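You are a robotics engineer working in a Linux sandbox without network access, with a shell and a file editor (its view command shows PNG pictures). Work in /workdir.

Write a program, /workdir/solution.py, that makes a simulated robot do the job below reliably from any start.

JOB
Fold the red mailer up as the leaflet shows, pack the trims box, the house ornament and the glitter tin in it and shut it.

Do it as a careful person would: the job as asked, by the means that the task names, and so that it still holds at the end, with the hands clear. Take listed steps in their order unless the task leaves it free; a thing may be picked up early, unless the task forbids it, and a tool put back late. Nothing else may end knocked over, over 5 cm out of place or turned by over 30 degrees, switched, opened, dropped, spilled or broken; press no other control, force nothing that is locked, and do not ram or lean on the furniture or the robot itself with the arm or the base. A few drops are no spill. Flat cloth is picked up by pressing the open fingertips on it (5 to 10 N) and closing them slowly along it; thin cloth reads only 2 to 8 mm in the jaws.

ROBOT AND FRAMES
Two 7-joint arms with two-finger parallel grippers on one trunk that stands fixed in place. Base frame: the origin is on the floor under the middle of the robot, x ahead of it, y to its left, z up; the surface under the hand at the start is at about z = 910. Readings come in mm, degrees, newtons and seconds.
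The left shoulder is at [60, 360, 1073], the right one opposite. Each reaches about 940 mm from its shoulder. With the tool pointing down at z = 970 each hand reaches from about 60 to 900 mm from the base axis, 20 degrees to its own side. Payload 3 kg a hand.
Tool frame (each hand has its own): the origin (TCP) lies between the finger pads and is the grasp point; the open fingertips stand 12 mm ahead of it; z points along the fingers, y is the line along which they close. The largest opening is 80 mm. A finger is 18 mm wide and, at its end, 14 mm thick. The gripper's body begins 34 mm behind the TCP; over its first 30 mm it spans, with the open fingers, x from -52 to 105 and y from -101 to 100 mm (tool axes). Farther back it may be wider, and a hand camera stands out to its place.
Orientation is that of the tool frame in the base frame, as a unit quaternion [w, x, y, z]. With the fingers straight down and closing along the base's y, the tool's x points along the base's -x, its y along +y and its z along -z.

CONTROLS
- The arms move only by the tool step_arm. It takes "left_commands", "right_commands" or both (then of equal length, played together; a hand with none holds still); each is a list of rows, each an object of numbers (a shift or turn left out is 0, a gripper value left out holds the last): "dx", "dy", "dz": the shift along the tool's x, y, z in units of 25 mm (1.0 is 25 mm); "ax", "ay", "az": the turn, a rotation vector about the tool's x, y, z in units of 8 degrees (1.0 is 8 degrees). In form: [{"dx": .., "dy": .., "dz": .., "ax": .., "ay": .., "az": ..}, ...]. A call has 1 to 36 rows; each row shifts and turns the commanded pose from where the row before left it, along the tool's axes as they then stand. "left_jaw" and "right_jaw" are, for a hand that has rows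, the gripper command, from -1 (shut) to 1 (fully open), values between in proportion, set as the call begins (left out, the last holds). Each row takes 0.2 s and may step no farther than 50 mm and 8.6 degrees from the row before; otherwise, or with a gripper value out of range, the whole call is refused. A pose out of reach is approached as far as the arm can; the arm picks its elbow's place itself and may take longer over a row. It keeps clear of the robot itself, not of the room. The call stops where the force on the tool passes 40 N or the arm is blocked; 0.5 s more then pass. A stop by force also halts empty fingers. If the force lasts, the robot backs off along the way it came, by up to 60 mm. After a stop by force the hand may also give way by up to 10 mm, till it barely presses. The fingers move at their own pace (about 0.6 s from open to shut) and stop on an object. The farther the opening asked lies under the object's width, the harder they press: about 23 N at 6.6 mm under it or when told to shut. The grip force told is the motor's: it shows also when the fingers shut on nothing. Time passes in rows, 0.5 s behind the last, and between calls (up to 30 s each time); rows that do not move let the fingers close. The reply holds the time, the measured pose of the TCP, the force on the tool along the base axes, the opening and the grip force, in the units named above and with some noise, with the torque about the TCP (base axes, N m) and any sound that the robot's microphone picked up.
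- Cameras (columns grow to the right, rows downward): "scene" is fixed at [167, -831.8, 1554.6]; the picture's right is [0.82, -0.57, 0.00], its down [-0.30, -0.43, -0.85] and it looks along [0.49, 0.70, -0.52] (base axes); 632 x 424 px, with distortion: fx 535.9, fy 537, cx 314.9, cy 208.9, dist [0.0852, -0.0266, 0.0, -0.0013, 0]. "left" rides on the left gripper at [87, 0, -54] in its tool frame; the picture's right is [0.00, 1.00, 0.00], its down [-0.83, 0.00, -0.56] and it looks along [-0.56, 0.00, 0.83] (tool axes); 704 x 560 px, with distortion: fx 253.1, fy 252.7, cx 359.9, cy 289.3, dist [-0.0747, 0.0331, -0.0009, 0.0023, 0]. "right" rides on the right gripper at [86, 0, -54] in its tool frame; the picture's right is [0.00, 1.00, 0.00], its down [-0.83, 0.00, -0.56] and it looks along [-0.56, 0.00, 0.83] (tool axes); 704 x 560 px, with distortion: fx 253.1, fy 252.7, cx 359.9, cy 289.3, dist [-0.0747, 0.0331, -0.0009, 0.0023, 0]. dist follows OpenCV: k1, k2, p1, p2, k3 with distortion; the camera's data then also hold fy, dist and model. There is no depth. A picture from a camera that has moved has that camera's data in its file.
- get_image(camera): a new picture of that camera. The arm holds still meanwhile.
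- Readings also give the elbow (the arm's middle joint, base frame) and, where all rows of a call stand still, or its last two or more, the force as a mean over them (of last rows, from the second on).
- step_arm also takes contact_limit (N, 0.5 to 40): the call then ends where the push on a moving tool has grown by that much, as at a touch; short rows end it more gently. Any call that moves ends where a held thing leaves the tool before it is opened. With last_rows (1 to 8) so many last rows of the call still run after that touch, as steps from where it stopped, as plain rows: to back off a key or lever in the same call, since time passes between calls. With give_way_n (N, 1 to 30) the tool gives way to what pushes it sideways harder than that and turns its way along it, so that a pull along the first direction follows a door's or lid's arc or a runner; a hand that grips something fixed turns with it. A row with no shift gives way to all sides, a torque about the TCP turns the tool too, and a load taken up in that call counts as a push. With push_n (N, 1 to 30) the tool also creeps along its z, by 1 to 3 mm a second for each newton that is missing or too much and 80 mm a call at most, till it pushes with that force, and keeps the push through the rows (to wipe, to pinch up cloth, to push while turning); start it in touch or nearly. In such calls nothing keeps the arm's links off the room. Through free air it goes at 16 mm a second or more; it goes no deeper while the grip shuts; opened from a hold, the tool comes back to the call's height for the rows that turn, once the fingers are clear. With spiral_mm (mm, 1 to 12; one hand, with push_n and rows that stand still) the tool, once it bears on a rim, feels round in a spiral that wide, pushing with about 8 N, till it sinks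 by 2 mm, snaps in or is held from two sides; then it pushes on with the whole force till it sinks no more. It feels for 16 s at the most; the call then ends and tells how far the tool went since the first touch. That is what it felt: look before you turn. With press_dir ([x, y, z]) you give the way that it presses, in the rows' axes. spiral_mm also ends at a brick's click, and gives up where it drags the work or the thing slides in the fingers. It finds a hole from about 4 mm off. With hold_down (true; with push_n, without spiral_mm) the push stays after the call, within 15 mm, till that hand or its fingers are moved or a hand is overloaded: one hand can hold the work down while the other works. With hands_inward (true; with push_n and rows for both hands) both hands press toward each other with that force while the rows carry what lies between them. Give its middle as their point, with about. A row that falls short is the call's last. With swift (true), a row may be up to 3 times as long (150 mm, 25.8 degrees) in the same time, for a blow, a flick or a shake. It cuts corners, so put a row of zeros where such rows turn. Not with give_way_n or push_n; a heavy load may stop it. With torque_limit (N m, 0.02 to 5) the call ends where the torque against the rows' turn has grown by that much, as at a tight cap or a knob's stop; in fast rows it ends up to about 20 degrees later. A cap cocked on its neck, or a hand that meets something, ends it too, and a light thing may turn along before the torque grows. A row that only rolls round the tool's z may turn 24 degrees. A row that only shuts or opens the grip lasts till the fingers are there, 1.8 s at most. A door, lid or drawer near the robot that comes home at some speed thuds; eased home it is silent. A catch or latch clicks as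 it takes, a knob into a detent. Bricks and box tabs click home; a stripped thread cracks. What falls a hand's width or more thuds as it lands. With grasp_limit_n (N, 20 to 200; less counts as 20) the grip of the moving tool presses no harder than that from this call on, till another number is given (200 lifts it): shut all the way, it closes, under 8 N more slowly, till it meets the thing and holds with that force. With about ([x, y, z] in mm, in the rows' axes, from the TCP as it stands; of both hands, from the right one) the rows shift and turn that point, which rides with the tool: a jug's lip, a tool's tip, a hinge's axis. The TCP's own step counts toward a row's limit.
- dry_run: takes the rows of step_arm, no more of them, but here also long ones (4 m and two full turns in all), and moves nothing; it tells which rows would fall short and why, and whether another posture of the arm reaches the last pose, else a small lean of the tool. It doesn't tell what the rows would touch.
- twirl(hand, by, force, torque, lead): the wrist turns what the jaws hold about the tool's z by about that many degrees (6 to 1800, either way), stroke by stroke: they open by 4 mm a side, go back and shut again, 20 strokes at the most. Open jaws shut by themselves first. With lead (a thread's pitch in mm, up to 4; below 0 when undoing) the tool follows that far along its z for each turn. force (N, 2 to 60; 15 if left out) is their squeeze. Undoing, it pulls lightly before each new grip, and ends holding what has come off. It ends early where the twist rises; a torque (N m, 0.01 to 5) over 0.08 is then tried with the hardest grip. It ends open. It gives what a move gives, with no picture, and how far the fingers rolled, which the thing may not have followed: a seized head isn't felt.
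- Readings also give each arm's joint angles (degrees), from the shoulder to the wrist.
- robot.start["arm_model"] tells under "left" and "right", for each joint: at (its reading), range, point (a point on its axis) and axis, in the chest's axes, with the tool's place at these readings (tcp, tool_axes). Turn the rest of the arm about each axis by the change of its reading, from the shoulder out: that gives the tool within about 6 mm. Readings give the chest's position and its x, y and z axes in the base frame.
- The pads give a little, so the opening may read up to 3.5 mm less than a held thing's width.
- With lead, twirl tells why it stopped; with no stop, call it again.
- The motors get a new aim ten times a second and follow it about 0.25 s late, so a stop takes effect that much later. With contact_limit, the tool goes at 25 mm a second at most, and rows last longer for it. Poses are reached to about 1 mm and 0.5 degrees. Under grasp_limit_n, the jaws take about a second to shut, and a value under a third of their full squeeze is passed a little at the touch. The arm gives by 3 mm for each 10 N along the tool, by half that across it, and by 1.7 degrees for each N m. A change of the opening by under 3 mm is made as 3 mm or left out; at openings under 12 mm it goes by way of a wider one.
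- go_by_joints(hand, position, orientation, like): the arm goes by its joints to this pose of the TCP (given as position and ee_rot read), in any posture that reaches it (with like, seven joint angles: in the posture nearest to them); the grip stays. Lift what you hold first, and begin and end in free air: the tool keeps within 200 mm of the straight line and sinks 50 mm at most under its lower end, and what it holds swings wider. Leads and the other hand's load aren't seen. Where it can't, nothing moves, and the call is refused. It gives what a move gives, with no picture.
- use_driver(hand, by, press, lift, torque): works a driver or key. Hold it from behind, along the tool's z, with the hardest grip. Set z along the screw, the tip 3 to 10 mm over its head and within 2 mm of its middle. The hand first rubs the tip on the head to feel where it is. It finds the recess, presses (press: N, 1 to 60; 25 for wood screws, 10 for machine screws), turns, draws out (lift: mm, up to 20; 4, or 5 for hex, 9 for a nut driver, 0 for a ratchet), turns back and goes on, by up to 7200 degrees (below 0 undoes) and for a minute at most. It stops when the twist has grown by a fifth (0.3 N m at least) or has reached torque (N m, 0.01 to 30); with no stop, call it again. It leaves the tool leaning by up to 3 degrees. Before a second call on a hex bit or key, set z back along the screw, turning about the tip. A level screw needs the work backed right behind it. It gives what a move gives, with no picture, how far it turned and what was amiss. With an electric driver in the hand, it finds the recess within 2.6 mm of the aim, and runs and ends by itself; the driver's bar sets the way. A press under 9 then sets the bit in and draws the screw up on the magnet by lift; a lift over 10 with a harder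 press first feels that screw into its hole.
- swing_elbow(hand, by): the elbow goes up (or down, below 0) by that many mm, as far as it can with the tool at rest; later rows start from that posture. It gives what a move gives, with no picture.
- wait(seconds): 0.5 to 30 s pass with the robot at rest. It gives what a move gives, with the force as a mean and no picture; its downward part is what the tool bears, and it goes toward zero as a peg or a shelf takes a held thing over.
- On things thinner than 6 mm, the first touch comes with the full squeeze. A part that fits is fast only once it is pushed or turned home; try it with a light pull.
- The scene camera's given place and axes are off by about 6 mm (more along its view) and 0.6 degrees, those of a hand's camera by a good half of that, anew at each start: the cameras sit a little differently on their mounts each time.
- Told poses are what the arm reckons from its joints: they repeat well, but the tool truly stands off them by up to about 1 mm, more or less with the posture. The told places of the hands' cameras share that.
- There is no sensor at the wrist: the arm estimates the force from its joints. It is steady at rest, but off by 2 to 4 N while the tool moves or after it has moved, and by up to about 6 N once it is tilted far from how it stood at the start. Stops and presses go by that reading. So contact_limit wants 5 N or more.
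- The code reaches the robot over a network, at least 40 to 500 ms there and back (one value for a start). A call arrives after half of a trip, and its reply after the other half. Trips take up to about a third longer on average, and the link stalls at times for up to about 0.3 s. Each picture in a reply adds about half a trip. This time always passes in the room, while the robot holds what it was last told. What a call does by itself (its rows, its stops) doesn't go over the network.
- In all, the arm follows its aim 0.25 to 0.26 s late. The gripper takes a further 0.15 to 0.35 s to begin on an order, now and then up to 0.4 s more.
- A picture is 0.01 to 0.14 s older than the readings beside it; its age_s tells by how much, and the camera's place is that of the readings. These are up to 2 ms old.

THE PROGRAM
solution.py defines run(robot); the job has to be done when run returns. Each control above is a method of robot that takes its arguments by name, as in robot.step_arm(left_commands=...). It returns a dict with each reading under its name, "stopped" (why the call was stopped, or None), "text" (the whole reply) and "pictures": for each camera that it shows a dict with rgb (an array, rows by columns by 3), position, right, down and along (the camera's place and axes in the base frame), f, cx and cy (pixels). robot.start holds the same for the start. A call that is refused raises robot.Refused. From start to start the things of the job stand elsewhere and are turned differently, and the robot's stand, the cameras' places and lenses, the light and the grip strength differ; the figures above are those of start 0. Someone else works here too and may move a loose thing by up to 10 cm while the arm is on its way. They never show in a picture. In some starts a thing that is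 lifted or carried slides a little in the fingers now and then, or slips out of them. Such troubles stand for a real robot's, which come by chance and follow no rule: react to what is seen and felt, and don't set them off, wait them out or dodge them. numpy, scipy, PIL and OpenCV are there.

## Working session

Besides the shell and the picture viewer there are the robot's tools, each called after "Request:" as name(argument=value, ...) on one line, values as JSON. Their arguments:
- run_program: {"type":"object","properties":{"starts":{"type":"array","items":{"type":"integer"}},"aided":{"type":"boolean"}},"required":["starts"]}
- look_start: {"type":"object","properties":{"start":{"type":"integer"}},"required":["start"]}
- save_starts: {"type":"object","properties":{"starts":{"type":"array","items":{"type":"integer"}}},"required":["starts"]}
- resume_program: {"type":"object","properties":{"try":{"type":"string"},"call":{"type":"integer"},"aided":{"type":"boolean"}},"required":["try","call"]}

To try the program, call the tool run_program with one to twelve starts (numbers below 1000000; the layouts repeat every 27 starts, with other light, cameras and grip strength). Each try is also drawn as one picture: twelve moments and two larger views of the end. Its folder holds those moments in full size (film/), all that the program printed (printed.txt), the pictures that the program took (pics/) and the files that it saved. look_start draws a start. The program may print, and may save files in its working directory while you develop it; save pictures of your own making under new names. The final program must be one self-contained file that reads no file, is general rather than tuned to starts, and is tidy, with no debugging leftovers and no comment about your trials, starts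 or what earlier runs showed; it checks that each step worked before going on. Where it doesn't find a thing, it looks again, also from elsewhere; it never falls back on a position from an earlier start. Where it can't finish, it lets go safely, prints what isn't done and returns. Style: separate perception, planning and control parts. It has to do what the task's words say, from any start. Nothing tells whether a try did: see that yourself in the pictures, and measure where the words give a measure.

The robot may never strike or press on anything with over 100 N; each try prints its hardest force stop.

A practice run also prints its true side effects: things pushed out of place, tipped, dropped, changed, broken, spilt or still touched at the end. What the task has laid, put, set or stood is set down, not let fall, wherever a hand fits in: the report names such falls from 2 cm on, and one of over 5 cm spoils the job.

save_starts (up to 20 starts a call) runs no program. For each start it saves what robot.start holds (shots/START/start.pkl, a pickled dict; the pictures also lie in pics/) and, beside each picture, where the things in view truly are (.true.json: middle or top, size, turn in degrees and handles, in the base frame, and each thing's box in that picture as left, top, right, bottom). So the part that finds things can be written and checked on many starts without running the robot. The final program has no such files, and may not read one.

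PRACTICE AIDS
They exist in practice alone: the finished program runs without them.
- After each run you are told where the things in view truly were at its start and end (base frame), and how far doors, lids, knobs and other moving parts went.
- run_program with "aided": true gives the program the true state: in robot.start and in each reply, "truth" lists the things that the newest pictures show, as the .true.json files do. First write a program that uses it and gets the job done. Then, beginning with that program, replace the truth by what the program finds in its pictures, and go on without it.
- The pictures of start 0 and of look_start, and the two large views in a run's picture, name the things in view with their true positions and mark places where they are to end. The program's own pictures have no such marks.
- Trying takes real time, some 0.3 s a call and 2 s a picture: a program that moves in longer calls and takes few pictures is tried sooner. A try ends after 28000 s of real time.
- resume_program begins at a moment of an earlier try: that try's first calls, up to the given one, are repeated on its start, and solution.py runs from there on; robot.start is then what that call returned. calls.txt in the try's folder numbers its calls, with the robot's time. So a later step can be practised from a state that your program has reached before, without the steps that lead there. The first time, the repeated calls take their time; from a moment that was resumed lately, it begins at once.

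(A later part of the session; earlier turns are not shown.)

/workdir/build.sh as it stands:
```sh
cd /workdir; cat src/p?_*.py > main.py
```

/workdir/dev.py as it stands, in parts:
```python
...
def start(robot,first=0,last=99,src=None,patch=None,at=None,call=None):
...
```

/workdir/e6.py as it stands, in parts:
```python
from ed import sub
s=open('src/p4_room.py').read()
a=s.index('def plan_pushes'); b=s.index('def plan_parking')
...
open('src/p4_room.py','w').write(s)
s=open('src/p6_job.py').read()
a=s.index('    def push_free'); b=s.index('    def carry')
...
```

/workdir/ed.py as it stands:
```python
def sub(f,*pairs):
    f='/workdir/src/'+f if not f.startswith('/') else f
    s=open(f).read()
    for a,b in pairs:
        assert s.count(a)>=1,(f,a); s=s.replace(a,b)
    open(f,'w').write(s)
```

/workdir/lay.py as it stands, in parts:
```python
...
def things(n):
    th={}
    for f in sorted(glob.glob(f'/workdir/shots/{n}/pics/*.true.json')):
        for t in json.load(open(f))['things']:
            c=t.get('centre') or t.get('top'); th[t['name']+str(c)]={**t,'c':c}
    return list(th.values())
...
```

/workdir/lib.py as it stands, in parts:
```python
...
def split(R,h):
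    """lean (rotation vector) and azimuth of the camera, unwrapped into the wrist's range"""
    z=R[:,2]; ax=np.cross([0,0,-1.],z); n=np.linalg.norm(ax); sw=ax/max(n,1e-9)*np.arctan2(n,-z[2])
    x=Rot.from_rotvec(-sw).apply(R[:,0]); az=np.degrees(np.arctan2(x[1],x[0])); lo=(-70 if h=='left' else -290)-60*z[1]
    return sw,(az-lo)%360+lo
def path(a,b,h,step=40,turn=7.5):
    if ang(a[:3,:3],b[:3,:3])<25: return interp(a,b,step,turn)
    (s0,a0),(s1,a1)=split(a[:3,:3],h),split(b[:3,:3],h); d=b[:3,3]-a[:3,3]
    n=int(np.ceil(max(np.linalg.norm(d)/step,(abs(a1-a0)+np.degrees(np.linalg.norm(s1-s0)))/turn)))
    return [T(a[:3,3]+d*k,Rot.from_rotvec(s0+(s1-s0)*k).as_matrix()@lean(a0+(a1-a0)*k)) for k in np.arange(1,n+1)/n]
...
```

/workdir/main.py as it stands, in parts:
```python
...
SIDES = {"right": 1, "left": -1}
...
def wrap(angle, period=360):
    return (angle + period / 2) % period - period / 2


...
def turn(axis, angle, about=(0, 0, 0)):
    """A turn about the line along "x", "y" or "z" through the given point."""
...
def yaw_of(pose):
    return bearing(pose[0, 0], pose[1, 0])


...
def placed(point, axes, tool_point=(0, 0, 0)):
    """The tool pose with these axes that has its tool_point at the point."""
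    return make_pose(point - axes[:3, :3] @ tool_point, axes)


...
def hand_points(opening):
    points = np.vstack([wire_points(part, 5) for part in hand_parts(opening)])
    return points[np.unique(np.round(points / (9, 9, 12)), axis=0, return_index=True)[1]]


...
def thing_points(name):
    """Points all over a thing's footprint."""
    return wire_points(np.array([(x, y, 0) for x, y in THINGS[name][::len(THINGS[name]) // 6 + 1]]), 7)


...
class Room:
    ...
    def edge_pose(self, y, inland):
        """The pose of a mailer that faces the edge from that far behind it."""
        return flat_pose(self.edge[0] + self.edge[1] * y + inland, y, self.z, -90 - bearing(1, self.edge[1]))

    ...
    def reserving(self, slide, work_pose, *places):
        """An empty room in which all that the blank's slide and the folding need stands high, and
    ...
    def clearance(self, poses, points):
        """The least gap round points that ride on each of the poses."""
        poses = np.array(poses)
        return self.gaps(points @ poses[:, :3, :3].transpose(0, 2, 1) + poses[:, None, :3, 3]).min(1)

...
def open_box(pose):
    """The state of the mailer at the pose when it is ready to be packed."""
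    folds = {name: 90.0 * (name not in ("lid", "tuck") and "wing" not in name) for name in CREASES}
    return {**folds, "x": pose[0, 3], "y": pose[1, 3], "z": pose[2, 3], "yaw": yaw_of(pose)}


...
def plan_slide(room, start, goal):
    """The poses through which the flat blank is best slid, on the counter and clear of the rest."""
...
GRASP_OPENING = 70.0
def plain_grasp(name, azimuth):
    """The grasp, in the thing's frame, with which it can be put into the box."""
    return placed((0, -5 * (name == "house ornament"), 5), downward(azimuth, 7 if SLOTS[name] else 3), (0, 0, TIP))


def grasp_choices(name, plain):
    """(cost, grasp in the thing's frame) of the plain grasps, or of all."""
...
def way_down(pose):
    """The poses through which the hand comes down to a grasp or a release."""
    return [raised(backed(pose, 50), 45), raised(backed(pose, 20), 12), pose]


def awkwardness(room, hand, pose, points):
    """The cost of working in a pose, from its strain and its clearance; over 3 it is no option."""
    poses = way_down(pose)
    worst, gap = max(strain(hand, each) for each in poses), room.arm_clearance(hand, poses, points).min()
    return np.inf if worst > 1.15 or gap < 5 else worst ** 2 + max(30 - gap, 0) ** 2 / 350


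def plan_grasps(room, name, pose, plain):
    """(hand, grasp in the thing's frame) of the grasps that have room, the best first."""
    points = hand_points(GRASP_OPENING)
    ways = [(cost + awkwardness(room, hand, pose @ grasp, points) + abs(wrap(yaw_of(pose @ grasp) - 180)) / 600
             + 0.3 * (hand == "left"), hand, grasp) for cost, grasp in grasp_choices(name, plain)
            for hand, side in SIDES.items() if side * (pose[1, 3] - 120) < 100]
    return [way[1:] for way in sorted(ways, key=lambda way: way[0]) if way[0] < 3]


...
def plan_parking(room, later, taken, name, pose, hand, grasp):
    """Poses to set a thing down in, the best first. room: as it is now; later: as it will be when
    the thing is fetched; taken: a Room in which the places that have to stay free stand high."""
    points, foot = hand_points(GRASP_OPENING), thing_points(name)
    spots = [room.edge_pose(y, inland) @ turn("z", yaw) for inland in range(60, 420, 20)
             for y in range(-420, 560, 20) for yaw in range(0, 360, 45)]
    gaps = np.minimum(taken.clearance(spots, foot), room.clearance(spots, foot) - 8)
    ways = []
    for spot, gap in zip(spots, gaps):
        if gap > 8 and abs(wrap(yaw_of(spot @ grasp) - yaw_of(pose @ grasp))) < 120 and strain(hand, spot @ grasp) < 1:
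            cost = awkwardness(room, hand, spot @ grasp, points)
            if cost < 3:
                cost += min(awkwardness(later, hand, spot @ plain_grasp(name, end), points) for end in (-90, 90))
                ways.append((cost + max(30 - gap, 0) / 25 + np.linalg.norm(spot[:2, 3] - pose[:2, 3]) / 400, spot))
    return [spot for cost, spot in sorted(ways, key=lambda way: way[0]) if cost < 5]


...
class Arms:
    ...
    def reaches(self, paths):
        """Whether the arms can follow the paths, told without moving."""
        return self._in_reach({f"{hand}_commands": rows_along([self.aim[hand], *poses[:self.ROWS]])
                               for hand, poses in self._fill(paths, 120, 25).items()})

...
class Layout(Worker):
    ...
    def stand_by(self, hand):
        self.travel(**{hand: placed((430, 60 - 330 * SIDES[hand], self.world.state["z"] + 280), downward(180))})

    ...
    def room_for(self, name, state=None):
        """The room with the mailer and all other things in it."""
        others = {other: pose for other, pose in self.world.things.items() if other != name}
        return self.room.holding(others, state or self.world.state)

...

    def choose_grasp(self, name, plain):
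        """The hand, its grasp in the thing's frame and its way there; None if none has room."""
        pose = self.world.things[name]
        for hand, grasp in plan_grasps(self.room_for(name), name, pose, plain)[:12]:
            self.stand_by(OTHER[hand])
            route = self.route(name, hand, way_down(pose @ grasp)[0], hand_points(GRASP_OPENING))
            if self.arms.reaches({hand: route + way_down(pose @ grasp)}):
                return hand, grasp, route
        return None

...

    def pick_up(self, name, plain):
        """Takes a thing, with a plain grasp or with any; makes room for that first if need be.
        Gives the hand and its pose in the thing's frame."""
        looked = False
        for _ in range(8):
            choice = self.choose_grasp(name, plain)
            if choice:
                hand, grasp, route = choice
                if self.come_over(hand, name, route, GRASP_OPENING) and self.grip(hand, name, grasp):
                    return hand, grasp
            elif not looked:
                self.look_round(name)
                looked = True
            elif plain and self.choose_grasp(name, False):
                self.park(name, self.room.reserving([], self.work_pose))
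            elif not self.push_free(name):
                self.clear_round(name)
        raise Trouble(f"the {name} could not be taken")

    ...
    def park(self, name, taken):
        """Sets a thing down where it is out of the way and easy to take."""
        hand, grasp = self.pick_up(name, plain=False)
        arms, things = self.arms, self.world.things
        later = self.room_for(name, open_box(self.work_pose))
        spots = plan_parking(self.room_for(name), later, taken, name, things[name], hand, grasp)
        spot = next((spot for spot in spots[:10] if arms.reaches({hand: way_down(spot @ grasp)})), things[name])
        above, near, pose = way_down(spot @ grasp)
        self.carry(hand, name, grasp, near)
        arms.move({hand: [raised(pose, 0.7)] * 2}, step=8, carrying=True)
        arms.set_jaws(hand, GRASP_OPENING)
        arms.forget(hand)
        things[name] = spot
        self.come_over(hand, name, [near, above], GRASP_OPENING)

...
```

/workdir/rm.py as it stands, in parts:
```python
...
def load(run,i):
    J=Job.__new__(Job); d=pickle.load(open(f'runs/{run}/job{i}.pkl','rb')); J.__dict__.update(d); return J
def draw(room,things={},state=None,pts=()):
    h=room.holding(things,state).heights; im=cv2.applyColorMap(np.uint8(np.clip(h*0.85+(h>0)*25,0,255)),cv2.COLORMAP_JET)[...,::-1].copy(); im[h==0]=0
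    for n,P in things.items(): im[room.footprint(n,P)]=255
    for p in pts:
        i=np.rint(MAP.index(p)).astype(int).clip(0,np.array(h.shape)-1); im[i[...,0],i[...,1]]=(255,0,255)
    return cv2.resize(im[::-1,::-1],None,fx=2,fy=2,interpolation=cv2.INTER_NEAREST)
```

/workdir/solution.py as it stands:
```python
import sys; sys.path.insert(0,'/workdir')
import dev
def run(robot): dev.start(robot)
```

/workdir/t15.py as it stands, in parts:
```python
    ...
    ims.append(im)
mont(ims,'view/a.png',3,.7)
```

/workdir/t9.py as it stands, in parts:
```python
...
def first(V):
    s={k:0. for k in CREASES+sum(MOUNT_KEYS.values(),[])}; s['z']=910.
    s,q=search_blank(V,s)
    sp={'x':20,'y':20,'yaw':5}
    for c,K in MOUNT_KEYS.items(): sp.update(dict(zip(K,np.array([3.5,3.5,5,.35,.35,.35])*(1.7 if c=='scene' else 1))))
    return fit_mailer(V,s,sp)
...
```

```bash
cd /workdir && bash build.sh && cp solution.py wrapper_solution.py && cp main.py solution.py && cat src/p5_control.py
```

```text
# =================================================================================================
# Control
# =================================================================================================

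class OutOfReach(Trouble):
    """The arm can't follow a path; nothing of its last part was moved."""


class LostGrip(Trouble):
    """What a hand held has left its fingers."""


def rotation_between(a, b):
    return Rotation.from_matrix(a[:3, :3].T @ b[:3, :3]).as_rotvec(degrees=True)


def lean_and_azimuth(pose, hand):
    """The hand's lean as a rotation vector, and its camera's azimuth within the wrist's range."""
    z = pose[:3, 2]
    axis = np.cross((0, 0, -1.0), z)
    size = np.linalg.norm(axis)
    lean = axis / max(size, 1e-9) * bearing(-z[2], size)
    x = Rotation.from_rotvec(-lean, degrees=True).apply(pose[:3, 0])
    lowest = (-70 if hand == "left" else -290) - 60 * z[1]
    return lean, (bearing(x[0], x[1]) - lowest) % 360 + lowest


def between(a, b, hand, step, swing=7.5, least=1):
    """Poses from a to b, no more than a step and a swing apart, b included."""
    way, rotation = b[:3, 3] - a[:3, 3], rotation_between(a, b)
    angle = np.linalg.norm(rotation)
    if angle < 25:
        def axes(k):
            return a[:3, :3] @ Rotation.from_rotvec(rotation * k, degrees=True).as_matrix()
    else:
        (lean, azimuth), (end_lean, end_azimuth) = lean_and_azimuth(a, hand), lean_and_azimuth(b, hand)
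        angle = abs(end_azimuth - azimuth) + np.linalg.norm(end_lean - lean)

        def axes(k):
            leaning = Rotation.from_rotvec(lean + (end_lean - lean) * k, degrees=True).as_matrix()
            return leaning @ downward(azimuth + (end_azimuth - azimuth) * k)[:3, :3]
    count = int(np.ceil(max(np.linalg.norm(way) / step, angle / swing, least) - 1e-6))
    return [make_pose(a[:3, 3] + way * k, axes(k)) for k in np.arange(1, count + 1) / count]


def rows_along(poses):
    rows = []
    for a, b in zip(poses, poses[1:]):
        values = [*apply(inverse(a), b[:3, 3]) / 25, *rotation_between(a, b) / 8]
        rows.append(dict(zip(("dx", "dy", "dz", "ax", "ay", "az"), map(float, values))))
    return rows


ELBOW_UP = (0, -25, 20, 143, 35, 36, -45)        # joint angles of either arm at its lookout
ELBOW_OUT = (-80, 45, 125, 142, -55, 40, 30)


class Arms:
    """Moves the hands along base frame poses and keeps the newest readings."""

    ROWS = 36

    def __init__(self, robot):
        self.robot, self.reading = robot, robot.start
        self.aim = {hand: self.pose(hand) for hand in SIDES}
        self.asked = dict.fromkeys(SIDES, OPEN)
        self.leaning = {}                        # hand: how its aim was shifted to press straight
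        self.trail = []                          # (poses, openings) that lead back to free air
        self.clicks = 0

    def pose(self, hand):
        quaternion = np.roll(self.reading[f"{hand}_ee_rot"], -1)
        return make_pose(self.reading[f"{hand}_position"], Rotation.from_quat(quaternion).as_matrix())

    def force(self, hand):
        return np.array(self.reading[f"{hand}_force"])

    def opening(self, hand):
        return self.reading[f"{hand}_gripper_width"]

    def view(self, camera, picture=None):
        if picture is None:
            reply = self.robot.get_image(camera=camera)
            self.clicks += "click" in self._heard(reply)
            picture = reply["pictures"][camera]
        hands = {hand: (self.pose(hand), self.opening(hand), np.array(self.reading[f"{hand}_elbow"]))
                 for hand in SIDES}
        return View(camera, picture, hands)

    def reaches(self, paths):
        """Whether the arms can follow the paths, told without moving."""
        return self._in_reach({f"{hand}_commands": rows_along([self.aim[hand], *poses[:self.ROWS]])
                               for hand, poses in self._fill(paths, 120, 25).items()})

    def move(self, paths, jaws=None, step=40.0, settle=False, carrying=False, **options):
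        """Moves each hand through its poses. jaws: the openings asked as the move begins.
        settle: the move ends in free air, where the aim can be set to the measured pose.
        carrying: it is a trouble if what the fingers hold leaves them."""
        ahead = self._fill(paths, step)
        openings = {f"{hand}_jaw": float(opening) * 2 / OPEN - 1 for hand, opening in (jaws or {}).items()}
        self.trail.append(({hand: [self.aim[hand]] for hand in paths}, dict(self.asked)))
        self.asked.update(jaws or {})
        while any(ahead.values()):
            commands = {f"{hand}_commands": rows_along([self.aim[hand], *poses[:self.ROWS]])
                        for hand, poses in ahead.items()}
            length = max(sum(np.abs(list(row.values())).sum() for row in rows) for rows in commands.values())
            if length > 2.5 and not self._in_reach(commands):
                raise OutOfReach(f"a move of the {' and '.join(paths)} hand is out of reach")
            try:
                self.reading = self.robot.step_arm(**commands, **openings, **options)
            except self.robot.Refused as refusal:
                raise Trouble(f"a move was refused: {refusal}")
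            self.clicks += "click" in self._heard(self.reading)
            stop = self.reading["stopped"]
            row = re.search(r"row (\d+)", stop or "")
            done = min(int(row.group(1)) - 1 if row else self.ROWS, len(next(iter(ahead.values()))) - bool(stop))
            for hand, poses in ahead.items():
                self.trail[-1][0][hand] += poses[:done]
                self.aim[hand] = self.trail[-1][0][hand][-1]
            ahead = {hand: poses[done:] for hand, poses in ahead.items()}
            if not stop:
                continue
            self.aim.update({hand: self.pose(hand) for hand in paths})
            if "held thing" not in stop:
                raise Trouble(stop.split(";")[0])
            if carrying:
                self.forget(*paths)
                raise LostGrip("the thing left the fingers")
            ahead = self._fill(ahead, step)
        if settle:
            self.aim.update({hand: self.pose(hand) for hand in paths})

    def take_posture(self, hand, joints):
        """Keeps the tool's pose, in free air, and bends the arm about as the joint angles say."""
        if np.abs(np.subtract(self.reading[f"{hand}_joint angles"], joints)[[0, 2]]).max() < 45:
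            return
        quaternion = np.roll(Rotation.from_matrix(self.aim[hand][:3, :3]).as_quat(), 1)
        try:
            self.reading = self.robot.go_by_joints(hand=hand, position=self.aim[hand][:3, 3].tolist(),
                                                   orientation=quaternion.tolist(), like=list(joints))
        except self.robot.Refused:
            return
        self.aim[hand] = self.pose(hand)

    def set_jaws(self, hand, opening, rows=4):
        """Gives the fingers time to get to the opening or to meet something. Tells where they are."""
        self.move({hand: [self.aim[hand]] * rows}, {hand: opening})
        return self.opening(hand)

    def press(self, hand, pose, force):
        """Presses down at the pose and stays so, without dragging what is under the fingers."""
        self.move({hand: [raised(pose, 3)]})
        options = dict(press_dir=[float(-a) for a in pose[2, :3]], hold_down=True)
        self.leaning[hand] = np.zeros(3)
        for push in (9, force):
            self.move({hand: [self.aim[hand]] * 5}, push_n=push, **options)
        self.leaning[hand] = self.force(hand) * (0.3, 0.3, 0)
        self.move({hand: [shift(*self.leaning[hand]) @ self.aim[hand]] * 2}, push_n=force, **options)
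        del self.trail[-3:]

    def ease_off(self, hand, height=20.0):
        """Ends a press."""
        start = shift(*-self.leaning.pop(hand)) @ self.aim[hand]
        try:
            self.move({hand: [raised(start, 9), raised(start, 9 + height)]}, step=3, settle=True)
        except Trouble:
            self.move({hand: [raised(self.aim[hand], height)]}, step=3, settle=True)
        self.trail.pop()

    def forget(self, *hands):
        """The hands are in free air, so their ways there need never be gone back."""
        for (poses, _), hand in itertools.product(self.trail, hands):
            poses.pop(hand, None)
        self.trail = [entry for entry in self.trail if entry[0]]

    def go_back(self):
        """Takes the hands back the way they came, opening them where they had closed."""
        for hand in list(self.leaning):
            self.ease_off(hand)
        trail = list(self.trail)
        for poses, openings in reversed(trail):
            try:
                self.move({hand: path[::-1] for hand, path in poses.items()}, step=20)
                for hand in poses:
                    if openings[hand] > self.asked[hand]:
                        self.set_jaws(hand, openings[hand])
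            except Trouble:
                continue
        self.trail = []

    def _fill(self, paths, step, swing=7.5):
        """Lists of poses, a row apart, that lead the hands through their paths in step."""
        filled = {hand: [self.aim[hand]] for hand in paths}
        for index in range(max(map(len, paths.values()))):
            legs = {hand: (filled[hand][-1], path[min(index, len(path) - 1)], hand, step, swing)
                    for hand, path in paths.items()}
            count = max(len(between(*leg)) for leg in legs.values())
            for hand, leg in legs.items():
                filled[hand] += between(*leg, count)
        return {hand: poses[1:] for hand, poses in filled.items()}

    def _in_reach(self, commands):
        try:
            return self.robot.dry_run(**commands)["text"].startswith("every row is in reach")
        except self.robot.Refused:
            return False

    @staticmethod
    def _heard(reply):
        return "".join(line for line in reply["text"].splitlines() if line.startswith("heard"))
```

Request:
run_program(starts=[27,29])

```text
start 27: the program ran to its end; ended at 1503 s after 1101 calls; force stops 0; side effects: none; picture: runs/101_start27/film.png
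truly, at the start (base frame, mm): red mailer middle [593.0, 109.0, 911.0], turned -66.0 degrees; trims box middle [669.0, -227.0, 919.0], turned 82.0 degrees; red mailer inside top [596.0, 111.0, 913.0], turned -66.0 degrees; house ornament middle [480.0, -78.0, 919.0], turned -33.0 degrees; glitter tin middle [473.0, -224.0, 919.0], turned 100.0 degrees; snowy tree middle [568.0, -360.0, 957.0], turned -90.0 degrees; blue window gable middle [481.0, -429.0, 975.0], turned -135.0 degrees; red door gable middle [452.0, -400.0, 975.0], turned -135.0 degrees; snowy tree middle [515.0, -307.0, 957.0], turned -90.0 degrees; window wall middle [422.0, -370.0, 949.0], turned -135.0 degrees; window wall middle [392.0, -340.0, 949.0], turned -135.0 degrees; wall holder middle [437.0, -385.0, 919.0], turned -135.0 degrees; red mailer left front ear middle [466.0, 183.0, 911.0], turned to -0.0 degrees (shut 90.0, open 0.0); red mailer front wall middle [512.0, 74.0, 911.0], turned to 0.0 degrees (shut 90.0, open 0.0); red mailer left outer wall middle [539.0, 230.0, 911.0], turned to -0.0 degrees (shut 90.0, open 0.0); leaflet middle [886.0, -391.0, 1043.0], turned -92.0 degrees
truly, at the end (base frame, mm): red mailer middle [593.0, 109.0, 911.0], turned -66.0 degrees; trims box middle [669.0, -227.0, 919.0], turned 82.0 degrees; red mailer inside top [596.0, 111.0, 913.0], turned -66.0 degrees; house ornament middle [507.0, -116.0, 919.0], turned -49.0 degrees; glitter tin middle [473.0, -224.0, 919.0], turned 100.0 degrees; red mailer right front ear middle [561.0, -35.0, 911.0], turned to -0.0 degrees (shut 90.0, open 0.0); red mailer right wall top middle [661.0, -47.0, 911.0], turned to 0.0 degrees (shut 90.0, open 0.0); red mailer right inner wall middle [676.0, -80.0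, 911.0], turned to 0.0 degrees (shut 90.0, open 0.0); red mailer right outer wall middle [646.0, -12.0, 911.0], turned to -0.0 degrees (shut 90.0, open 0.0); snowy tree middle [515.0, -307.0, 957.0], turned -90.0 degrees; red mailer front wall middle [512.0, 74.0, 911.0], turned to 0.0 degrees (shut 90.0, open 0.0); window wall middle [392.0, -340.0, 949.0], turned -135.0 degrees; snowy tree middle [568.0, -360.0, 957.0], turned -90.0 degrees; window wall middle [422.0, -370.0, 949.0], turned -135.0 degrees; red mailer right back ear middle [720.0, 35.0, 911.0], turned to 0.0 degrees (shut 90.0, open 0.0); wall holder middle [437.0, -385.0, 919.0], turned -135.0 degrees
truly, parts that move: red mailer left front ear turns from 90 (shut) to 0 (open) degrees: -0 at the start, -0 to -0 on the way, -0 at the end; red mailer front wall turns from 90 (shut) to 0 (open) degrees: 0 at the start, 0 to 0 on the way, 0 at the end; red mailer left outer wall turns from 90 (shut) to 0 (open) degrees: -0 at the start, -0 to -0 on the way, -0 at the end; red mailer right outer wall turns from 90 (shut) to 0 (open) degrees: -0 at the start, -0 to -0 on the way, -0 at the end; red mailer left back ear turns from 90 (shut) to 0 (open) degrees: 0 at the start, 0 to 0 on the way, 0 at the end; red mailer right wall top turns from 90 (shut) to 0 (open) degrees: 0 at the start, 0 to 0 on the way, 0 at the end; red mailer right front ear turns from 90 (shut) to 0 (open) degrees: -0 at the start, -0 to -0 on the way, -0 at the end; red mailer left lid wing turns from 90 (shut) to 0 (open) degrees: 0 at the start, 0 to 0 on the way, 0 at the end
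Trying to lay the blank out: the blank didn't get to the counter's edge.
Trying to lay the blank out: the thing left the fingers.
Trying to lay the blank out: the thing left the fingers.
Trying to lay the blank out: the blank didn't get to the counter's edge.
Trying to lay the blank out: the thing left the fingers.
Not done: lay the blank out; raise the front wall; raise the back wall; fold the left ears in; fold the right ears in; roll the right wall in; roll the left wall in; pack the trims box; pack the house ornament; pack the glitter tin; fold the lid's wings; fold the tuck flap; shut the lid

start 29: the program ran to its end; ended at 962 s after 667 calls; force stops 0; side effects: none; picture: runs/101_start29/film.png
truly, at the start (base frame, mm): red mailer middle [630.0, 126.0, 911.0], turned -92.0 degrees; trims box middle [798.0, -95.0, 919.0], turned 25.0 degrees; red mailer inside top [634.0, 126.0, 913.0], turned -92.0 degrees; house ornament middle [500.0, -160.0, 919.0], turned -166.0 degrees; glitter tin middle [640.0, -185.0, 919.0], turned -36.0 degrees; red mailer left front ear middle [546.0, 248.0, 911.0], turned to -0.0 degrees (shut 90.0, open 0.0); red mailer left outer wall middle [633.0, 259.0, 911.0], turned to -0.0 degrees (shut 90.0, open 0.0); red mailer left wall top middle [634.0, 296.0, 911.0], turned to 0.0 degrees (shut 90.0, open 0.0); blue window gable middle [531.0, -380.0, 975.0], turned -135.0 degrees; red door gable middle [502.0, -350.0, 975.0], turned -135.0 degrees; snowy tree middle [618.0, -310.0, 957.0], turned -90.0 degrees; red mailer left inner wall middle [636.0, 333.0, 911.0], turned to 0.0 degrees (shut 90.0, open 0.0); red mailer front wall middle [542.0, 129.0, 911.0], turned to 0.0 degrees (shut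 90.0, open 0.0); snowy tree middle [565.0, -257.0, 957.0], turned -90.0 degrees; red mailer left back ear middle [720.0, 243.0, 911.0], turned to 0.0 degrees (shut 90.0, open 0.0); window wall middle [472.0, -320.0, 949.0], turned -135.0 degrees
truly, at the end (base frame, mm): red mailer left wall top middle [560.0, 196.0, 979.0], turned to 92.9 degrees (shut 90.0, open 0.0); red mailer right wall top middle [562.0, 6.0, 980.0], turned to 88.7 degrees (shut 90.0, open 0.0); red mailer left front ear middle [529.0, 196.0, 944.0], turned to 89.5 degrees (shut 90.0, open 0.0); red mailer right front ear middle [531.0, 6.0, 944.0], turned to 89.5 degrees (shut 90.0, open 0.0); red mailer left lid wing middle [561.0, 188.0, 953.0], turned to 90.4 degrees (shut 90.0, open 0.0); red mailer right lid wing middle [563.0, 15.0, 953.0], turned to 90.9 degrees (shut 90.0, open 0.0); red mailer left outer wall middle [560.0, 200.0, 946.0], turned to 89.6 degrees (shut 90.0, open 0.0); red mailer right outer wall middle [562.0, 3.0, 946.0], turned to 89.6 degrees (shut 90.0, open 0.0); red mailer right inner wall middle [562.0, 10.0, 946.0], turned to 90.7 degrees (shut 90.0, open 0.0); red mailer left inner wall middle [560.0, 192.0, 946.0], turned to 86.5 degrees (shut 90.0, open 0.0); red mailer lid middle [561.0, 101.0, 978.0], turned to 90.7 degrees (shut 90.0, open 0.0); red mailer front wall middle [506.0, 101.0, 945.0], turned to 89.2 degrees (shut 90.0, open 0.0); red mailer tuck flap middle [509.0, 101.0, 946.0], turned to 89.0 degrees (shut 90.0, open 0.0); window wall middle [442.0, -290.0, 949.0], turned -135.0 degrees; snowy tree middle [565.0, -257.0, 957.0], turned -90.0 degrees; window wall middle [472.0, -320.0, 949.0], turned -135.0 degrees
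truly, parts that move: red mailer left front ear turns from 90 (shut) to 0 (open) degrees: -0 at the start, -28.1 to 124 on the way, 89.5 at the end; red mailer left outer wall turns from 90 (shut) to 0 (open) degrees: -0 at the start, -0 to 90.4 on the way, 89.6 at the end; red mailer left wall top turns from 90 (shut) to 0 (open) degrees: 0 at the start, 0 to 99.2 on the way, 92.9 at the end; red mailer left inner wall turns from 90 (shut) to 0 (open) degrees: 0 at the start, 0 to 102.2 on the way, 86.5 at the end; red mailer front wall turns from 90 (shut) to 0 (open) degrees: 0 at the start, 0 to 147.5 on the way, 89.2 at the end; red mailer left back ear turns from 90 (shut) to 0 (open) degrees: 0 at the start, -30 to 132.8 on the way, 89.5 at the end; red mailer right outer wall turns from 90 (shut) to 0 (open) degrees: -0 at the start, -2.2 to 90.4 on the way, 89.6 at the end; red mailer right wall top turns from 90 (shut) to 0 (open) degrees: 0 at the start, -0.6 to 98.3 on the way, 88.7 at the end
Trying to pack the house ornament: the thing left the fingers.
The mailer is folded, packed and shut.
```

View /workdir/runs/101_start27/film.png

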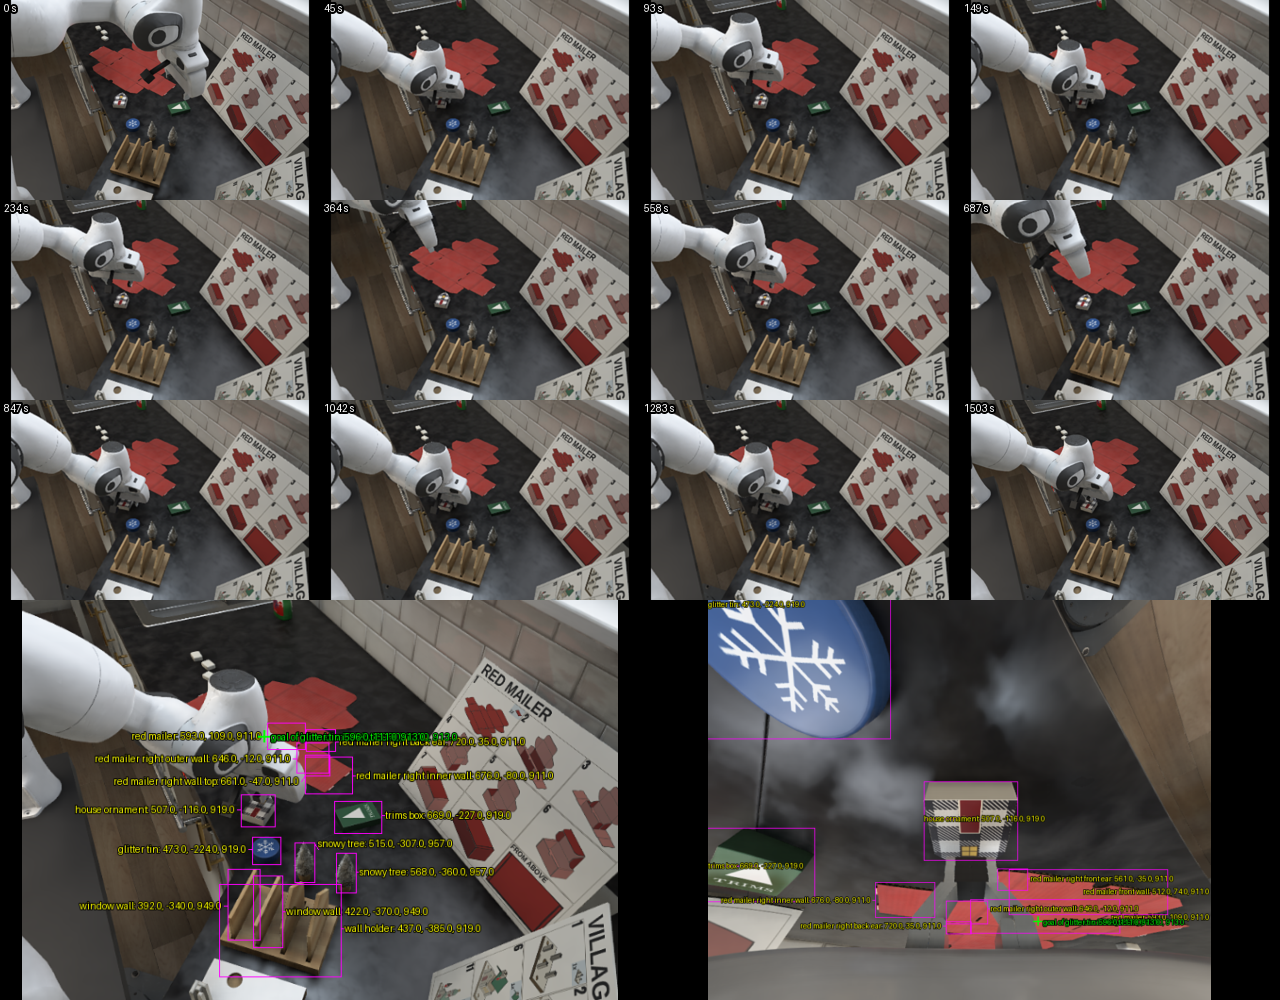

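```bash
cd /workdir && cp wrapper_solution.py solution.py && ls runs/101_start27 && sed -n 1,90p runs/101_start27/calls.txt | cut -c1-170
```

```text
calls.txt
film
film.png
pics
printed.txt
solution.py
1 0.4 s dry_run
2 4.6 s step_arm
3 4.9 s get_image
4 5.4 s get_image
5 5.9 s dry_run
6 9.7 s step_arm
7 10.0 s get_image
8 10.4 s get_image
9 10.9 s dry_run
10 15.7 s step_arm
11 16.0 s get_image
12 16.5 s get_image
13 17.0 s get_image
14 23.1 s dry_run
15 26.9 s step_arm
16 27.4 s dry_run
17 27.6 s dry_run
18 33.2 s step_arm
19 33.5 s get_image
20 34.1 s dry_run
21 35.7 s step_arm
22 37.3 s step_arm
23 39.7 s step_arm
24 41.2 s step_arm
25 43.5 s step_arm
26 45.4 s step_arm
27 47.4 s step_arm
28 47.7 s dry_run
29 49.3 s step_arm
30 49.6 s get_image
31 51.6 s step_arm
32 51.9 s dry_run
33 53.5 s step_arm
34 53.8 s get_image
35 54.3 s dry_run
36 55.9 s step_arm
37 57.7 s step_arm
38 60.1 s step_arm
39 61.6 s step_arm
40 64.0 s step_arm
41 65.9 s step_arm
42 68.0 s step_arm
43 68.3 s dry_run
44 70.0 s step_arm
45 70.4 s get_image
46 72.5 s step_arm
47 72.9 s dry_run
48 74.5 s step_arm
49 74.9 s get_image
50 75.4 s dry_run
51 77.0 s step_arm
52 78.7 s step_arm
53 81.1 s step_arm
54 82.5 s step_arm
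55 85.0 s step_arm
56 86.8 s step_arm
57 88.8 s step_arm
58 89.1 s dry_run
59 90.7 s step_arm
60 91.0 s get_image
61 93.1 s step_arm
62 93.4 s dry_run
63 95.0 s step_arm
64 95.3 s get_image
65 95.8 s dry_run
66 97.4 s step_arm
67 99.2 s step_arm
68 101.4 s step_arm
69 102.8 s step_arm
70 105.0 s step_arm
71 106.9 s step_arm
72 108.7 s step_arm
73 109.0 s dry_run
74 110.6 s step_arm
75 110.9 s get_image
76 113.0 s step_arm
77 113.3 s dry_run
78 115.0 s step_arm
79 115.2 s get_image
80 115.8 s dry_run
81 117.4 s step_arm
82 119.0 s step_arm
83 121.7 s step_arm
84 123.1 s step_arm
85 125.5 s step_arm
86 127.3 s step_arm
87 129.1 s step_arm
88 129.4 s dry_run
89 131.0 s step_arm
90 131.2 s get_image
```

```bash
cd /workdir && cat > solution.py <<'E'
import sys; sys.path.insert(0,'/workdir')
import dev
def run(robot): dev.start(robot,0,1)
E
```

```text
(no output)
```

Request:
run_program(starts=[27], aided=true)

```text
start 27: the program ran to its end; ended at 17 s after 13 calls; force stops 0; side effects: none; picture: runs/102_start27/film.png
truly, at the start (base frame, mm): red mailer middle [593.0, 109.0, 911.0], turned -66.0 degrees; trims box middle [669.0, -227.0, 919.0], turned 82.0 degrees; red mailer inside top [596.0, 111.0, 913.0], turned -66.0 degrees; house ornament middle [480.0, -78.0, 919.0], turned -33.0 degrees; glitter tin middle [473.0, -224.0, 919.0], turned 100.0 degrees; snowy tree middle [568.0, -360.0, 957.0], turned -90.0 degrees; blue window gable middle [481.0, -429.0, 975.0], turned -135.0 degrees; red door gable middle [452.0, -400.0, 975.0], turned -135.0 degrees; snowy tree middle [515.0, -307.0, 957.0], turned -90.0 degrees; window wall middle [422.0, -370.0, 949.0], turned -135.0 degrees; window wall middle [392.0, -340.0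, 949.0], turned -135.0 degrees; wall holder middle [437.0, -385.0, 919.0], turned -135.0 degrees; red mailer left front ear middle [466.0, 183.0, 911.0], turned to -0.0 degrees (shut 90.0, open 0.0); red mailer front wall middle [512.0, 74.0, 911.0], turned to 0.0 degrees (shut 90.0, open 0.0); red mailer left outer wall middle [539.0, 230.0, 911.0], turned to -0.0 degrees (shut 90.0, open 0.0); leaflet middle [886.0, -391.0, 1043.0], turned -92.0 degrees
truly, at the end (base frame, mm): red mailer middle [593.0, 109.0, 911.0], turned -66.0 degrees; trims box middle [669.0, -227.0, 919.0], turned 82.0 degrees; red mailer inside top [596.0, 111.0, 913.0], turned -66.0 degrees; house ornament middle [480.0, -78.0, 919.0], turned -33.0 degrees; glitter tin middle [473.0, -224.0, 919.0], turned 100.0 degrees; red mailer right inner wall middle [676.0, -80.0, 911.0], turned to 0.0 degrees (shut 90.0, open 0.0); dishwasher tablet middle [570.0, 410.0, 917.0], turned -66.0 degrees; red mailer right wall top middle [661.0, -47.0, 911.0], turned to 0.0 degrees (shut 90.0, open 0.0); dishwasher tablet middle [585.0, 470.0, 917.0], turned -78.0 degrees; red mailer right outer wall middle [646.0, -12.0, 911.0], turned to -0.0 degrees (shut 90.0, open 0.0); red mailer right front ear middle [561.0, -35.0, 911.0], turned to -0.0 degrees (shut 90.0, open 0.0); red mailer left lid wing middle [707.0, 282.0, 911.0], turned to 0.0 degrees (shut 90.0, open 0.0); red mailer left back ear middle [624.0, 253.0, 911.0], turned to 0.0 degrees (shut 90.0, open 0.0); red mailer left inner wall middle [510.0, 298.0, 911.0], turned to 0.0 degrees (shut 90.0, open 0.0); dishwasher tablet middle [570.0, 530.0, 917.0], turned -90.0 degrees; red mailer left wall top middle [524.0, 264.0, 911.0], turned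 to 0.0 degrees (shut 90.0, open 0.0)
truly, parts that move: red mailer left front ear turns from 90 (shut) to 0 (open) degrees: -0 at the start, -0 to -0 on the way, -0 at the end; red mailer front wall turns from 90 (shut) to 0 (open) degrees: 0 at the start, 0 to 0 on the way, 0 at the end; red mailer left outer wall turns from 90 (shut) to 0 (open) degrees: -0 at the start, -0 to -0 on the way, -0 at the end; red mailer right outer wall turns from 90 (shut) to 0 (open) degrees: -0 at the start, -0 to -0 on the way, -0 at the end; red mailer left back ear turns from 90 (shut) to 0 (open) degrees: 0 at the start, 0 to 0 on the way, 0 at the end; red mailer right wall top turns from 90 (shut) to 0 (open) degrees: 0 at the start, 0 to 0 on the way, 0 at the end; red mailer right front ear turns from 90 (shut) to 0 (open) degrees: -0 at the start, -0 to -0 on the way, -0 at the end; red mailer left lid wing turns from 90 (shut) to 0 (open) degrees: 0 at the start, 0 to 0 on the way, 0 at the end
```

```bash
cd /workdir && cat > t21.py <<'E'
import sys,rm,time
from main import *
j=rm.load('102_start27',1)
w=j.world
path=plan_slide(j.room,w.mailer,j.work_pose); taken=j.room.reserving(path,j.work_pose)
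print('work',j.work_pose[:2,3])
gaps={n:taken.clearance([p],thing_points(n))[0] for n,p in w.things.items()}; print(gaps)
n='house ornament'; G=plan_grasps(j.room_for(n),n,w.things[n],False); print(len(G))
later=j.room_for(n,open_box(j.work_pose)); room=j.room_for(n)
for hand,g in G[:3]:
    print(hand,g[:3,3],yaw_of(w.things[n]@g),len(plan_parking(room,later,taken,n,w.things[n],hand,g)))
hand,g=G[0]; foot=thing_points(n); points=hand_points(GRASP_OPENING)
spots = [room.edge_pose(y, inland) @ turn("z", yaw) for inland in range(60, 420, 20) for y in range(-420, 560, 20) for yaw in range(0, 360, 45)]
gp = np.minimum(taken.clearance(spots, foot), room.clearance(spots, foot) - 8)
R=[]
for s,a in zip(spots,gp):
    if a>8:
        R.append((awkwardness(room,hand,s@g,points),min(awkwardness(later,hand,s@plain_grasp(n,e),points) for e in(-90,90)),abs(wrap(yaw_of(s@g)-yaw_of(w.things[n]@g))),a,*s[:2,3],yaw_of(s)))
print(len(R))
for r in sorted(R,key=lambda r:r[0]+min(r[1],9))[:15]: print(np.array(r))
a=rm.draw(j.room,w.things,w.state); b=rm.draw(taken,w.things)
cv2.imwrite('view/a.png',np.hstack([a,b])[...,::-1])
E
python t21.py
```

```text
work [499.8  70. ]
{'trims box': np.float64(43.08131845707603), 'house ornament': np.float64(0.0), 'glitter tin': np.float64(12.0)}
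104
right [ 0.  -6.5 16.9] -122.84197493458768 0
right [ 0. -5. 14.] -122.84197493458768 0
right [ 0.  -3.5 16.9] 57.158025065412325 1
1177
[   2.3    2.3  102.5   11.3  785.7 -120.  -135.3]
[  inf   inf  57.5  20.4 468.7 380.  -90.3]
[  inf   inf 122.5  11.3 468.7 380.   89.7]
[  inf   inf 167.5  17.9 468.7 380.  134.7]
[  inf   inf 147.5  12.6 468.7 380.  179.7]
[   inf    inf  102.5   12.   468.7  380.  -135.3]
[  inf   inf  57.5  32.2 468.8 400.  -90.3]
[  inf   inf  12.5  26.8 468.8 400.  -45.3]
[  inf   inf  32.5  24.3 468.8 400.   -0.3]
[  inf   inf  77.5  21.5 468.8 400.   44.7]
[  inf   inf 122.5  29.1 468.8 400.   89.7]
[  inf   inf 167.5  28.  468.8 400.  134.7]
[  inf   inf 147.5  32.2 468.8 400.  179.7]
[   inf    inf  102.5   30.5  468.8  400.  -135.3]
[  inf   inf  57.5  32.2 468.9 420.  -90.3]
```

View /workdir/view/a.png

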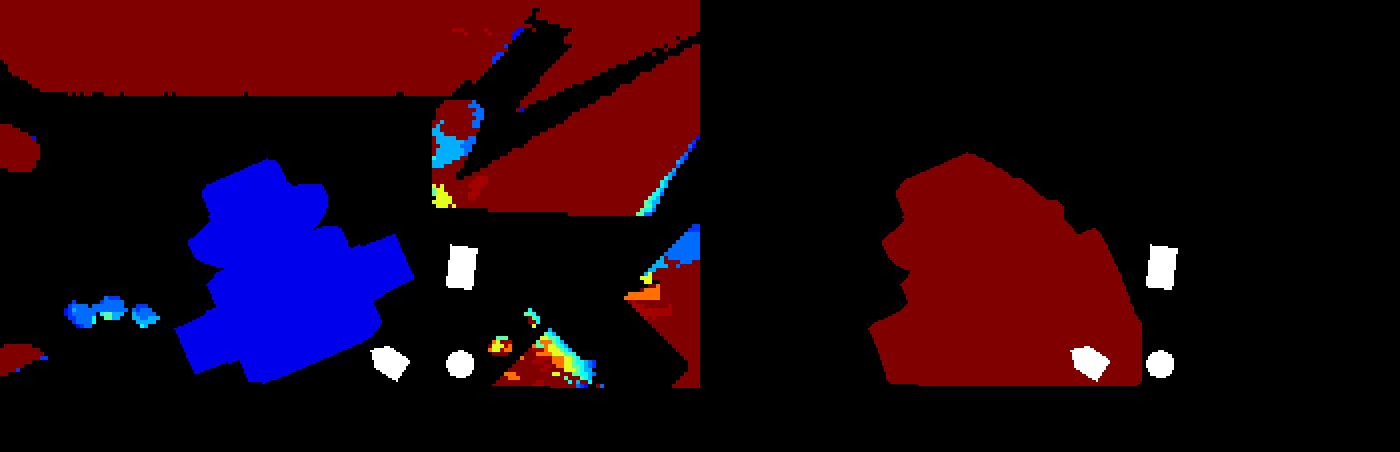

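```bash
cd /workdir && cp -r src src_bak4 && python - <<'E'
import ed
ed.sub('src/p4_room.py',
('''def plan_grasps(room, name, pose, plain):
    """(hand, grasp in the thing's frame) of the grasps that have room, the best first."""
    points = hand_points(GRASP_OPENING)
    ways = [(cost + awkwardness(room, hand, pose @ grasp, points) + abs(wrap(yaw_of(pose @ grasp) - 180)) / 600
             + 0.3 * (hand == "left"), hand, grasp) for cost, grasp in grasp_choices(name, plain)
            for hand, side in SIDES.items() if side * (pose[1, 3] - 120) < 100]
    return [way[1:] for way in sorted(ways, key=lambda way: way[0]) if way[0] < 3]
''','''def ranked(ways, most):
    """Of ways (cost, ...), those that cost less than that, the cheapest first."""
    return sorted((way for way in ways if way[0] < most), key=lambda way: way[0])


def plan_grasps(room, name, pose, plain):
    """(cost, hand, grasp in the thing's frame) of the grasps that have room."""
    points = hand_points(GRASP_OPENING)
    return ranked([(cost + awkwardness(room, hand, pose @ grasp, points) + abs(wrap(yaw_of(pose @ grasp) - 180)) / 600
                    + max(side * (pose[1, 3] - 120) + 60, 0) / 250, hand, grasp)
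                   for cost, grasp in grasp_choices(name, plain)
                   for hand, side in SIDES.items() if side * (pose[1, 3] - 70) < (170 if plain else 260)], 3.5)


def thinned(grasps, pose):
    """The best grasp of each hand from each side."""
    best = {}
    for cost, hand, grasp in grasps:
        best.setdefault((hand, round(yaw_of(pose @ grasp) / 60) % 6), (cost, hand, grasp))
    return list(best.values())
'''),
('''    """Poses to set a thing down in, the best first. room: as it is now; later: as it will be when
    the thing is fetched; taken: a Room in which the places that have to stay free stand high."""''',
'''    """(cost, pose) of the places to set a thing down in. room: as it is now; later: as it will be
    when the thing is fetched; taken: a Room in which the places that have to stay free stand high."""'''),
('''    return [spot for cost, spot in sorted(ways, key=lambda way: way[0]) if cost < 5]
''','''    return ranked(ways, 5)
'''))
ed.sub('src/p6_job.py',
('''    def choose_grasp(self, name, plain):
        """The hand, its grasp in the thing's frame and its way there; None if none has room."""
        pose = self.world.things[name]
        for hand, grasp in plan_grasps(self.room_for(name), name, pose, plain)[:12]:
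''','''    def choose_grasp(self, name, plain, sequel=None):
        """The hand, its grasp in the thing's frame and its way there; None if none has room.
        sequel(hand, grasp): the ranked ways to go on from a grasp."""
        pose = self.world.things[name]
        grasps = plan_grasps(self.room_for(name), name, pose, plain)
        if sequel:
            grasps = ranked([(cost + way[0], hand, grasp) for cost, hand, grasp in thinned(grasps, pose)
                             for way in sequel(hand, grasp)[:1]], np.inf)
        for _, hand, grasp in grasps[:12]:
'''),
('''    def pick_up(self, name, plain):''','''    def pick_up(self, name, plain, sequel=None):'''),
('''            choice = self.choose_grasp(name, plain)
''','''            choice = self.choose_grasp(name, plain, sequel)
'''),
('''        hand, grasp = self.pick_up(name, plain=False)
        arms, things = self.arms, self.world.things
        later = self.room_for(name, open_box(self.work_pose))
        spots = plan_parking(self.room_for(name), later, taken, name, things[name], hand, grasp)
        spot = next((spot for spot in spots[:10] if arms.reaches({hand: way_down(spot @ grasp)})), things[name])
''','''        arms, things = self.arms, self.world.things

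        def spots(hand, grasp):
            later = self.room_for(name, open_box(self.work_pose))
            return plan_parking(self.room_for(name), later, taken, name, things[name], hand, grasp)

        hand, grasp = self.pick_up(name, False, spots)
        spot = next((spot for _, spot in spots(hand, grasp)[:10] if arms.reaches({hand: way_down(spot @ grasp)})),
                    things[name])
'''),
('''placed((430, 60 - 330 * SIDES[hand], self.world.state["z"] + 280)''','''placed((430, 10 - 380 * SIDES[hand], self.world.state["z"] + 280)'''))
E
bash build.sh; cat > t21.py <<'E'
import sys,rm,time,glob,re
from main import *
best={}
for d in sorted(glob.glob('runs/*_start*/job1.pkl')):
    m=re.match(r'runs/(\d+)_start(\d+)',d)
    if int(m[1])>=88: best[int(m[2])%27]=d.split('/')[1]
print(sorted(best))
for k in map(int,sys.argv[1:]) if sys.argv[1:] else sorted(best):
    j=rm.load(best[k],1); w=j.world
    path=plan_slide(j.room,w.mailer,j.work_pose); taken=j.room.reserving(path,j.work_pose)
    for n,p in w.things.items():
        gap=taken.clearance([p],thing_points(n))[0]; t=time.time()
        G=plan_grasps(j.room_for(n),n,p,False); o=[]
        if gap<4 or not G:
          later=j.room_for(n,open_box(j.work_pose)); room=j.room_for(n)
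          for c,hand,g in thinned(G,p):
            S=plan_parking(room,later,taken,n,p,hand,g)
            if S: o.append((c+S[0][0],'%s %.1f+%.1f %s'%(hand[0],c,S[0][0],S[0][1][:2,3].astype(int))))
          print(k,n[:5],p[:2,3].astype(int),'gap %.0f'%gap,len(G),[x[1] for x in sorted(o)[:3]],'%.0fs'%(time.time()-t),flush=True)
E
python t21.py
```

```text
[0, 1, 2, 3, 4, 5, 6, 7, 8, 9, 10, 11, 12, 13, 14, 15, 16, 17, 18, 19, 20, 22, 24]Traceback (most recent call last):
  File "<stdin>", line 2, in <module>
  File "/workdir/ed.py", line 3, in sub
    s=open(f).read()
      ~~~~^^^
FileNotFoundError: [Errno 2] No such file or directory: '/workdir/src/src/p4_room.py'
Traceback (most recent call last):
  File "/workdir/t21.py", line 16, in <module>
    for c,hand,g in thinned(G,p):
                    ^^^^^^^
NameError: name 'thinned' is not defined
```

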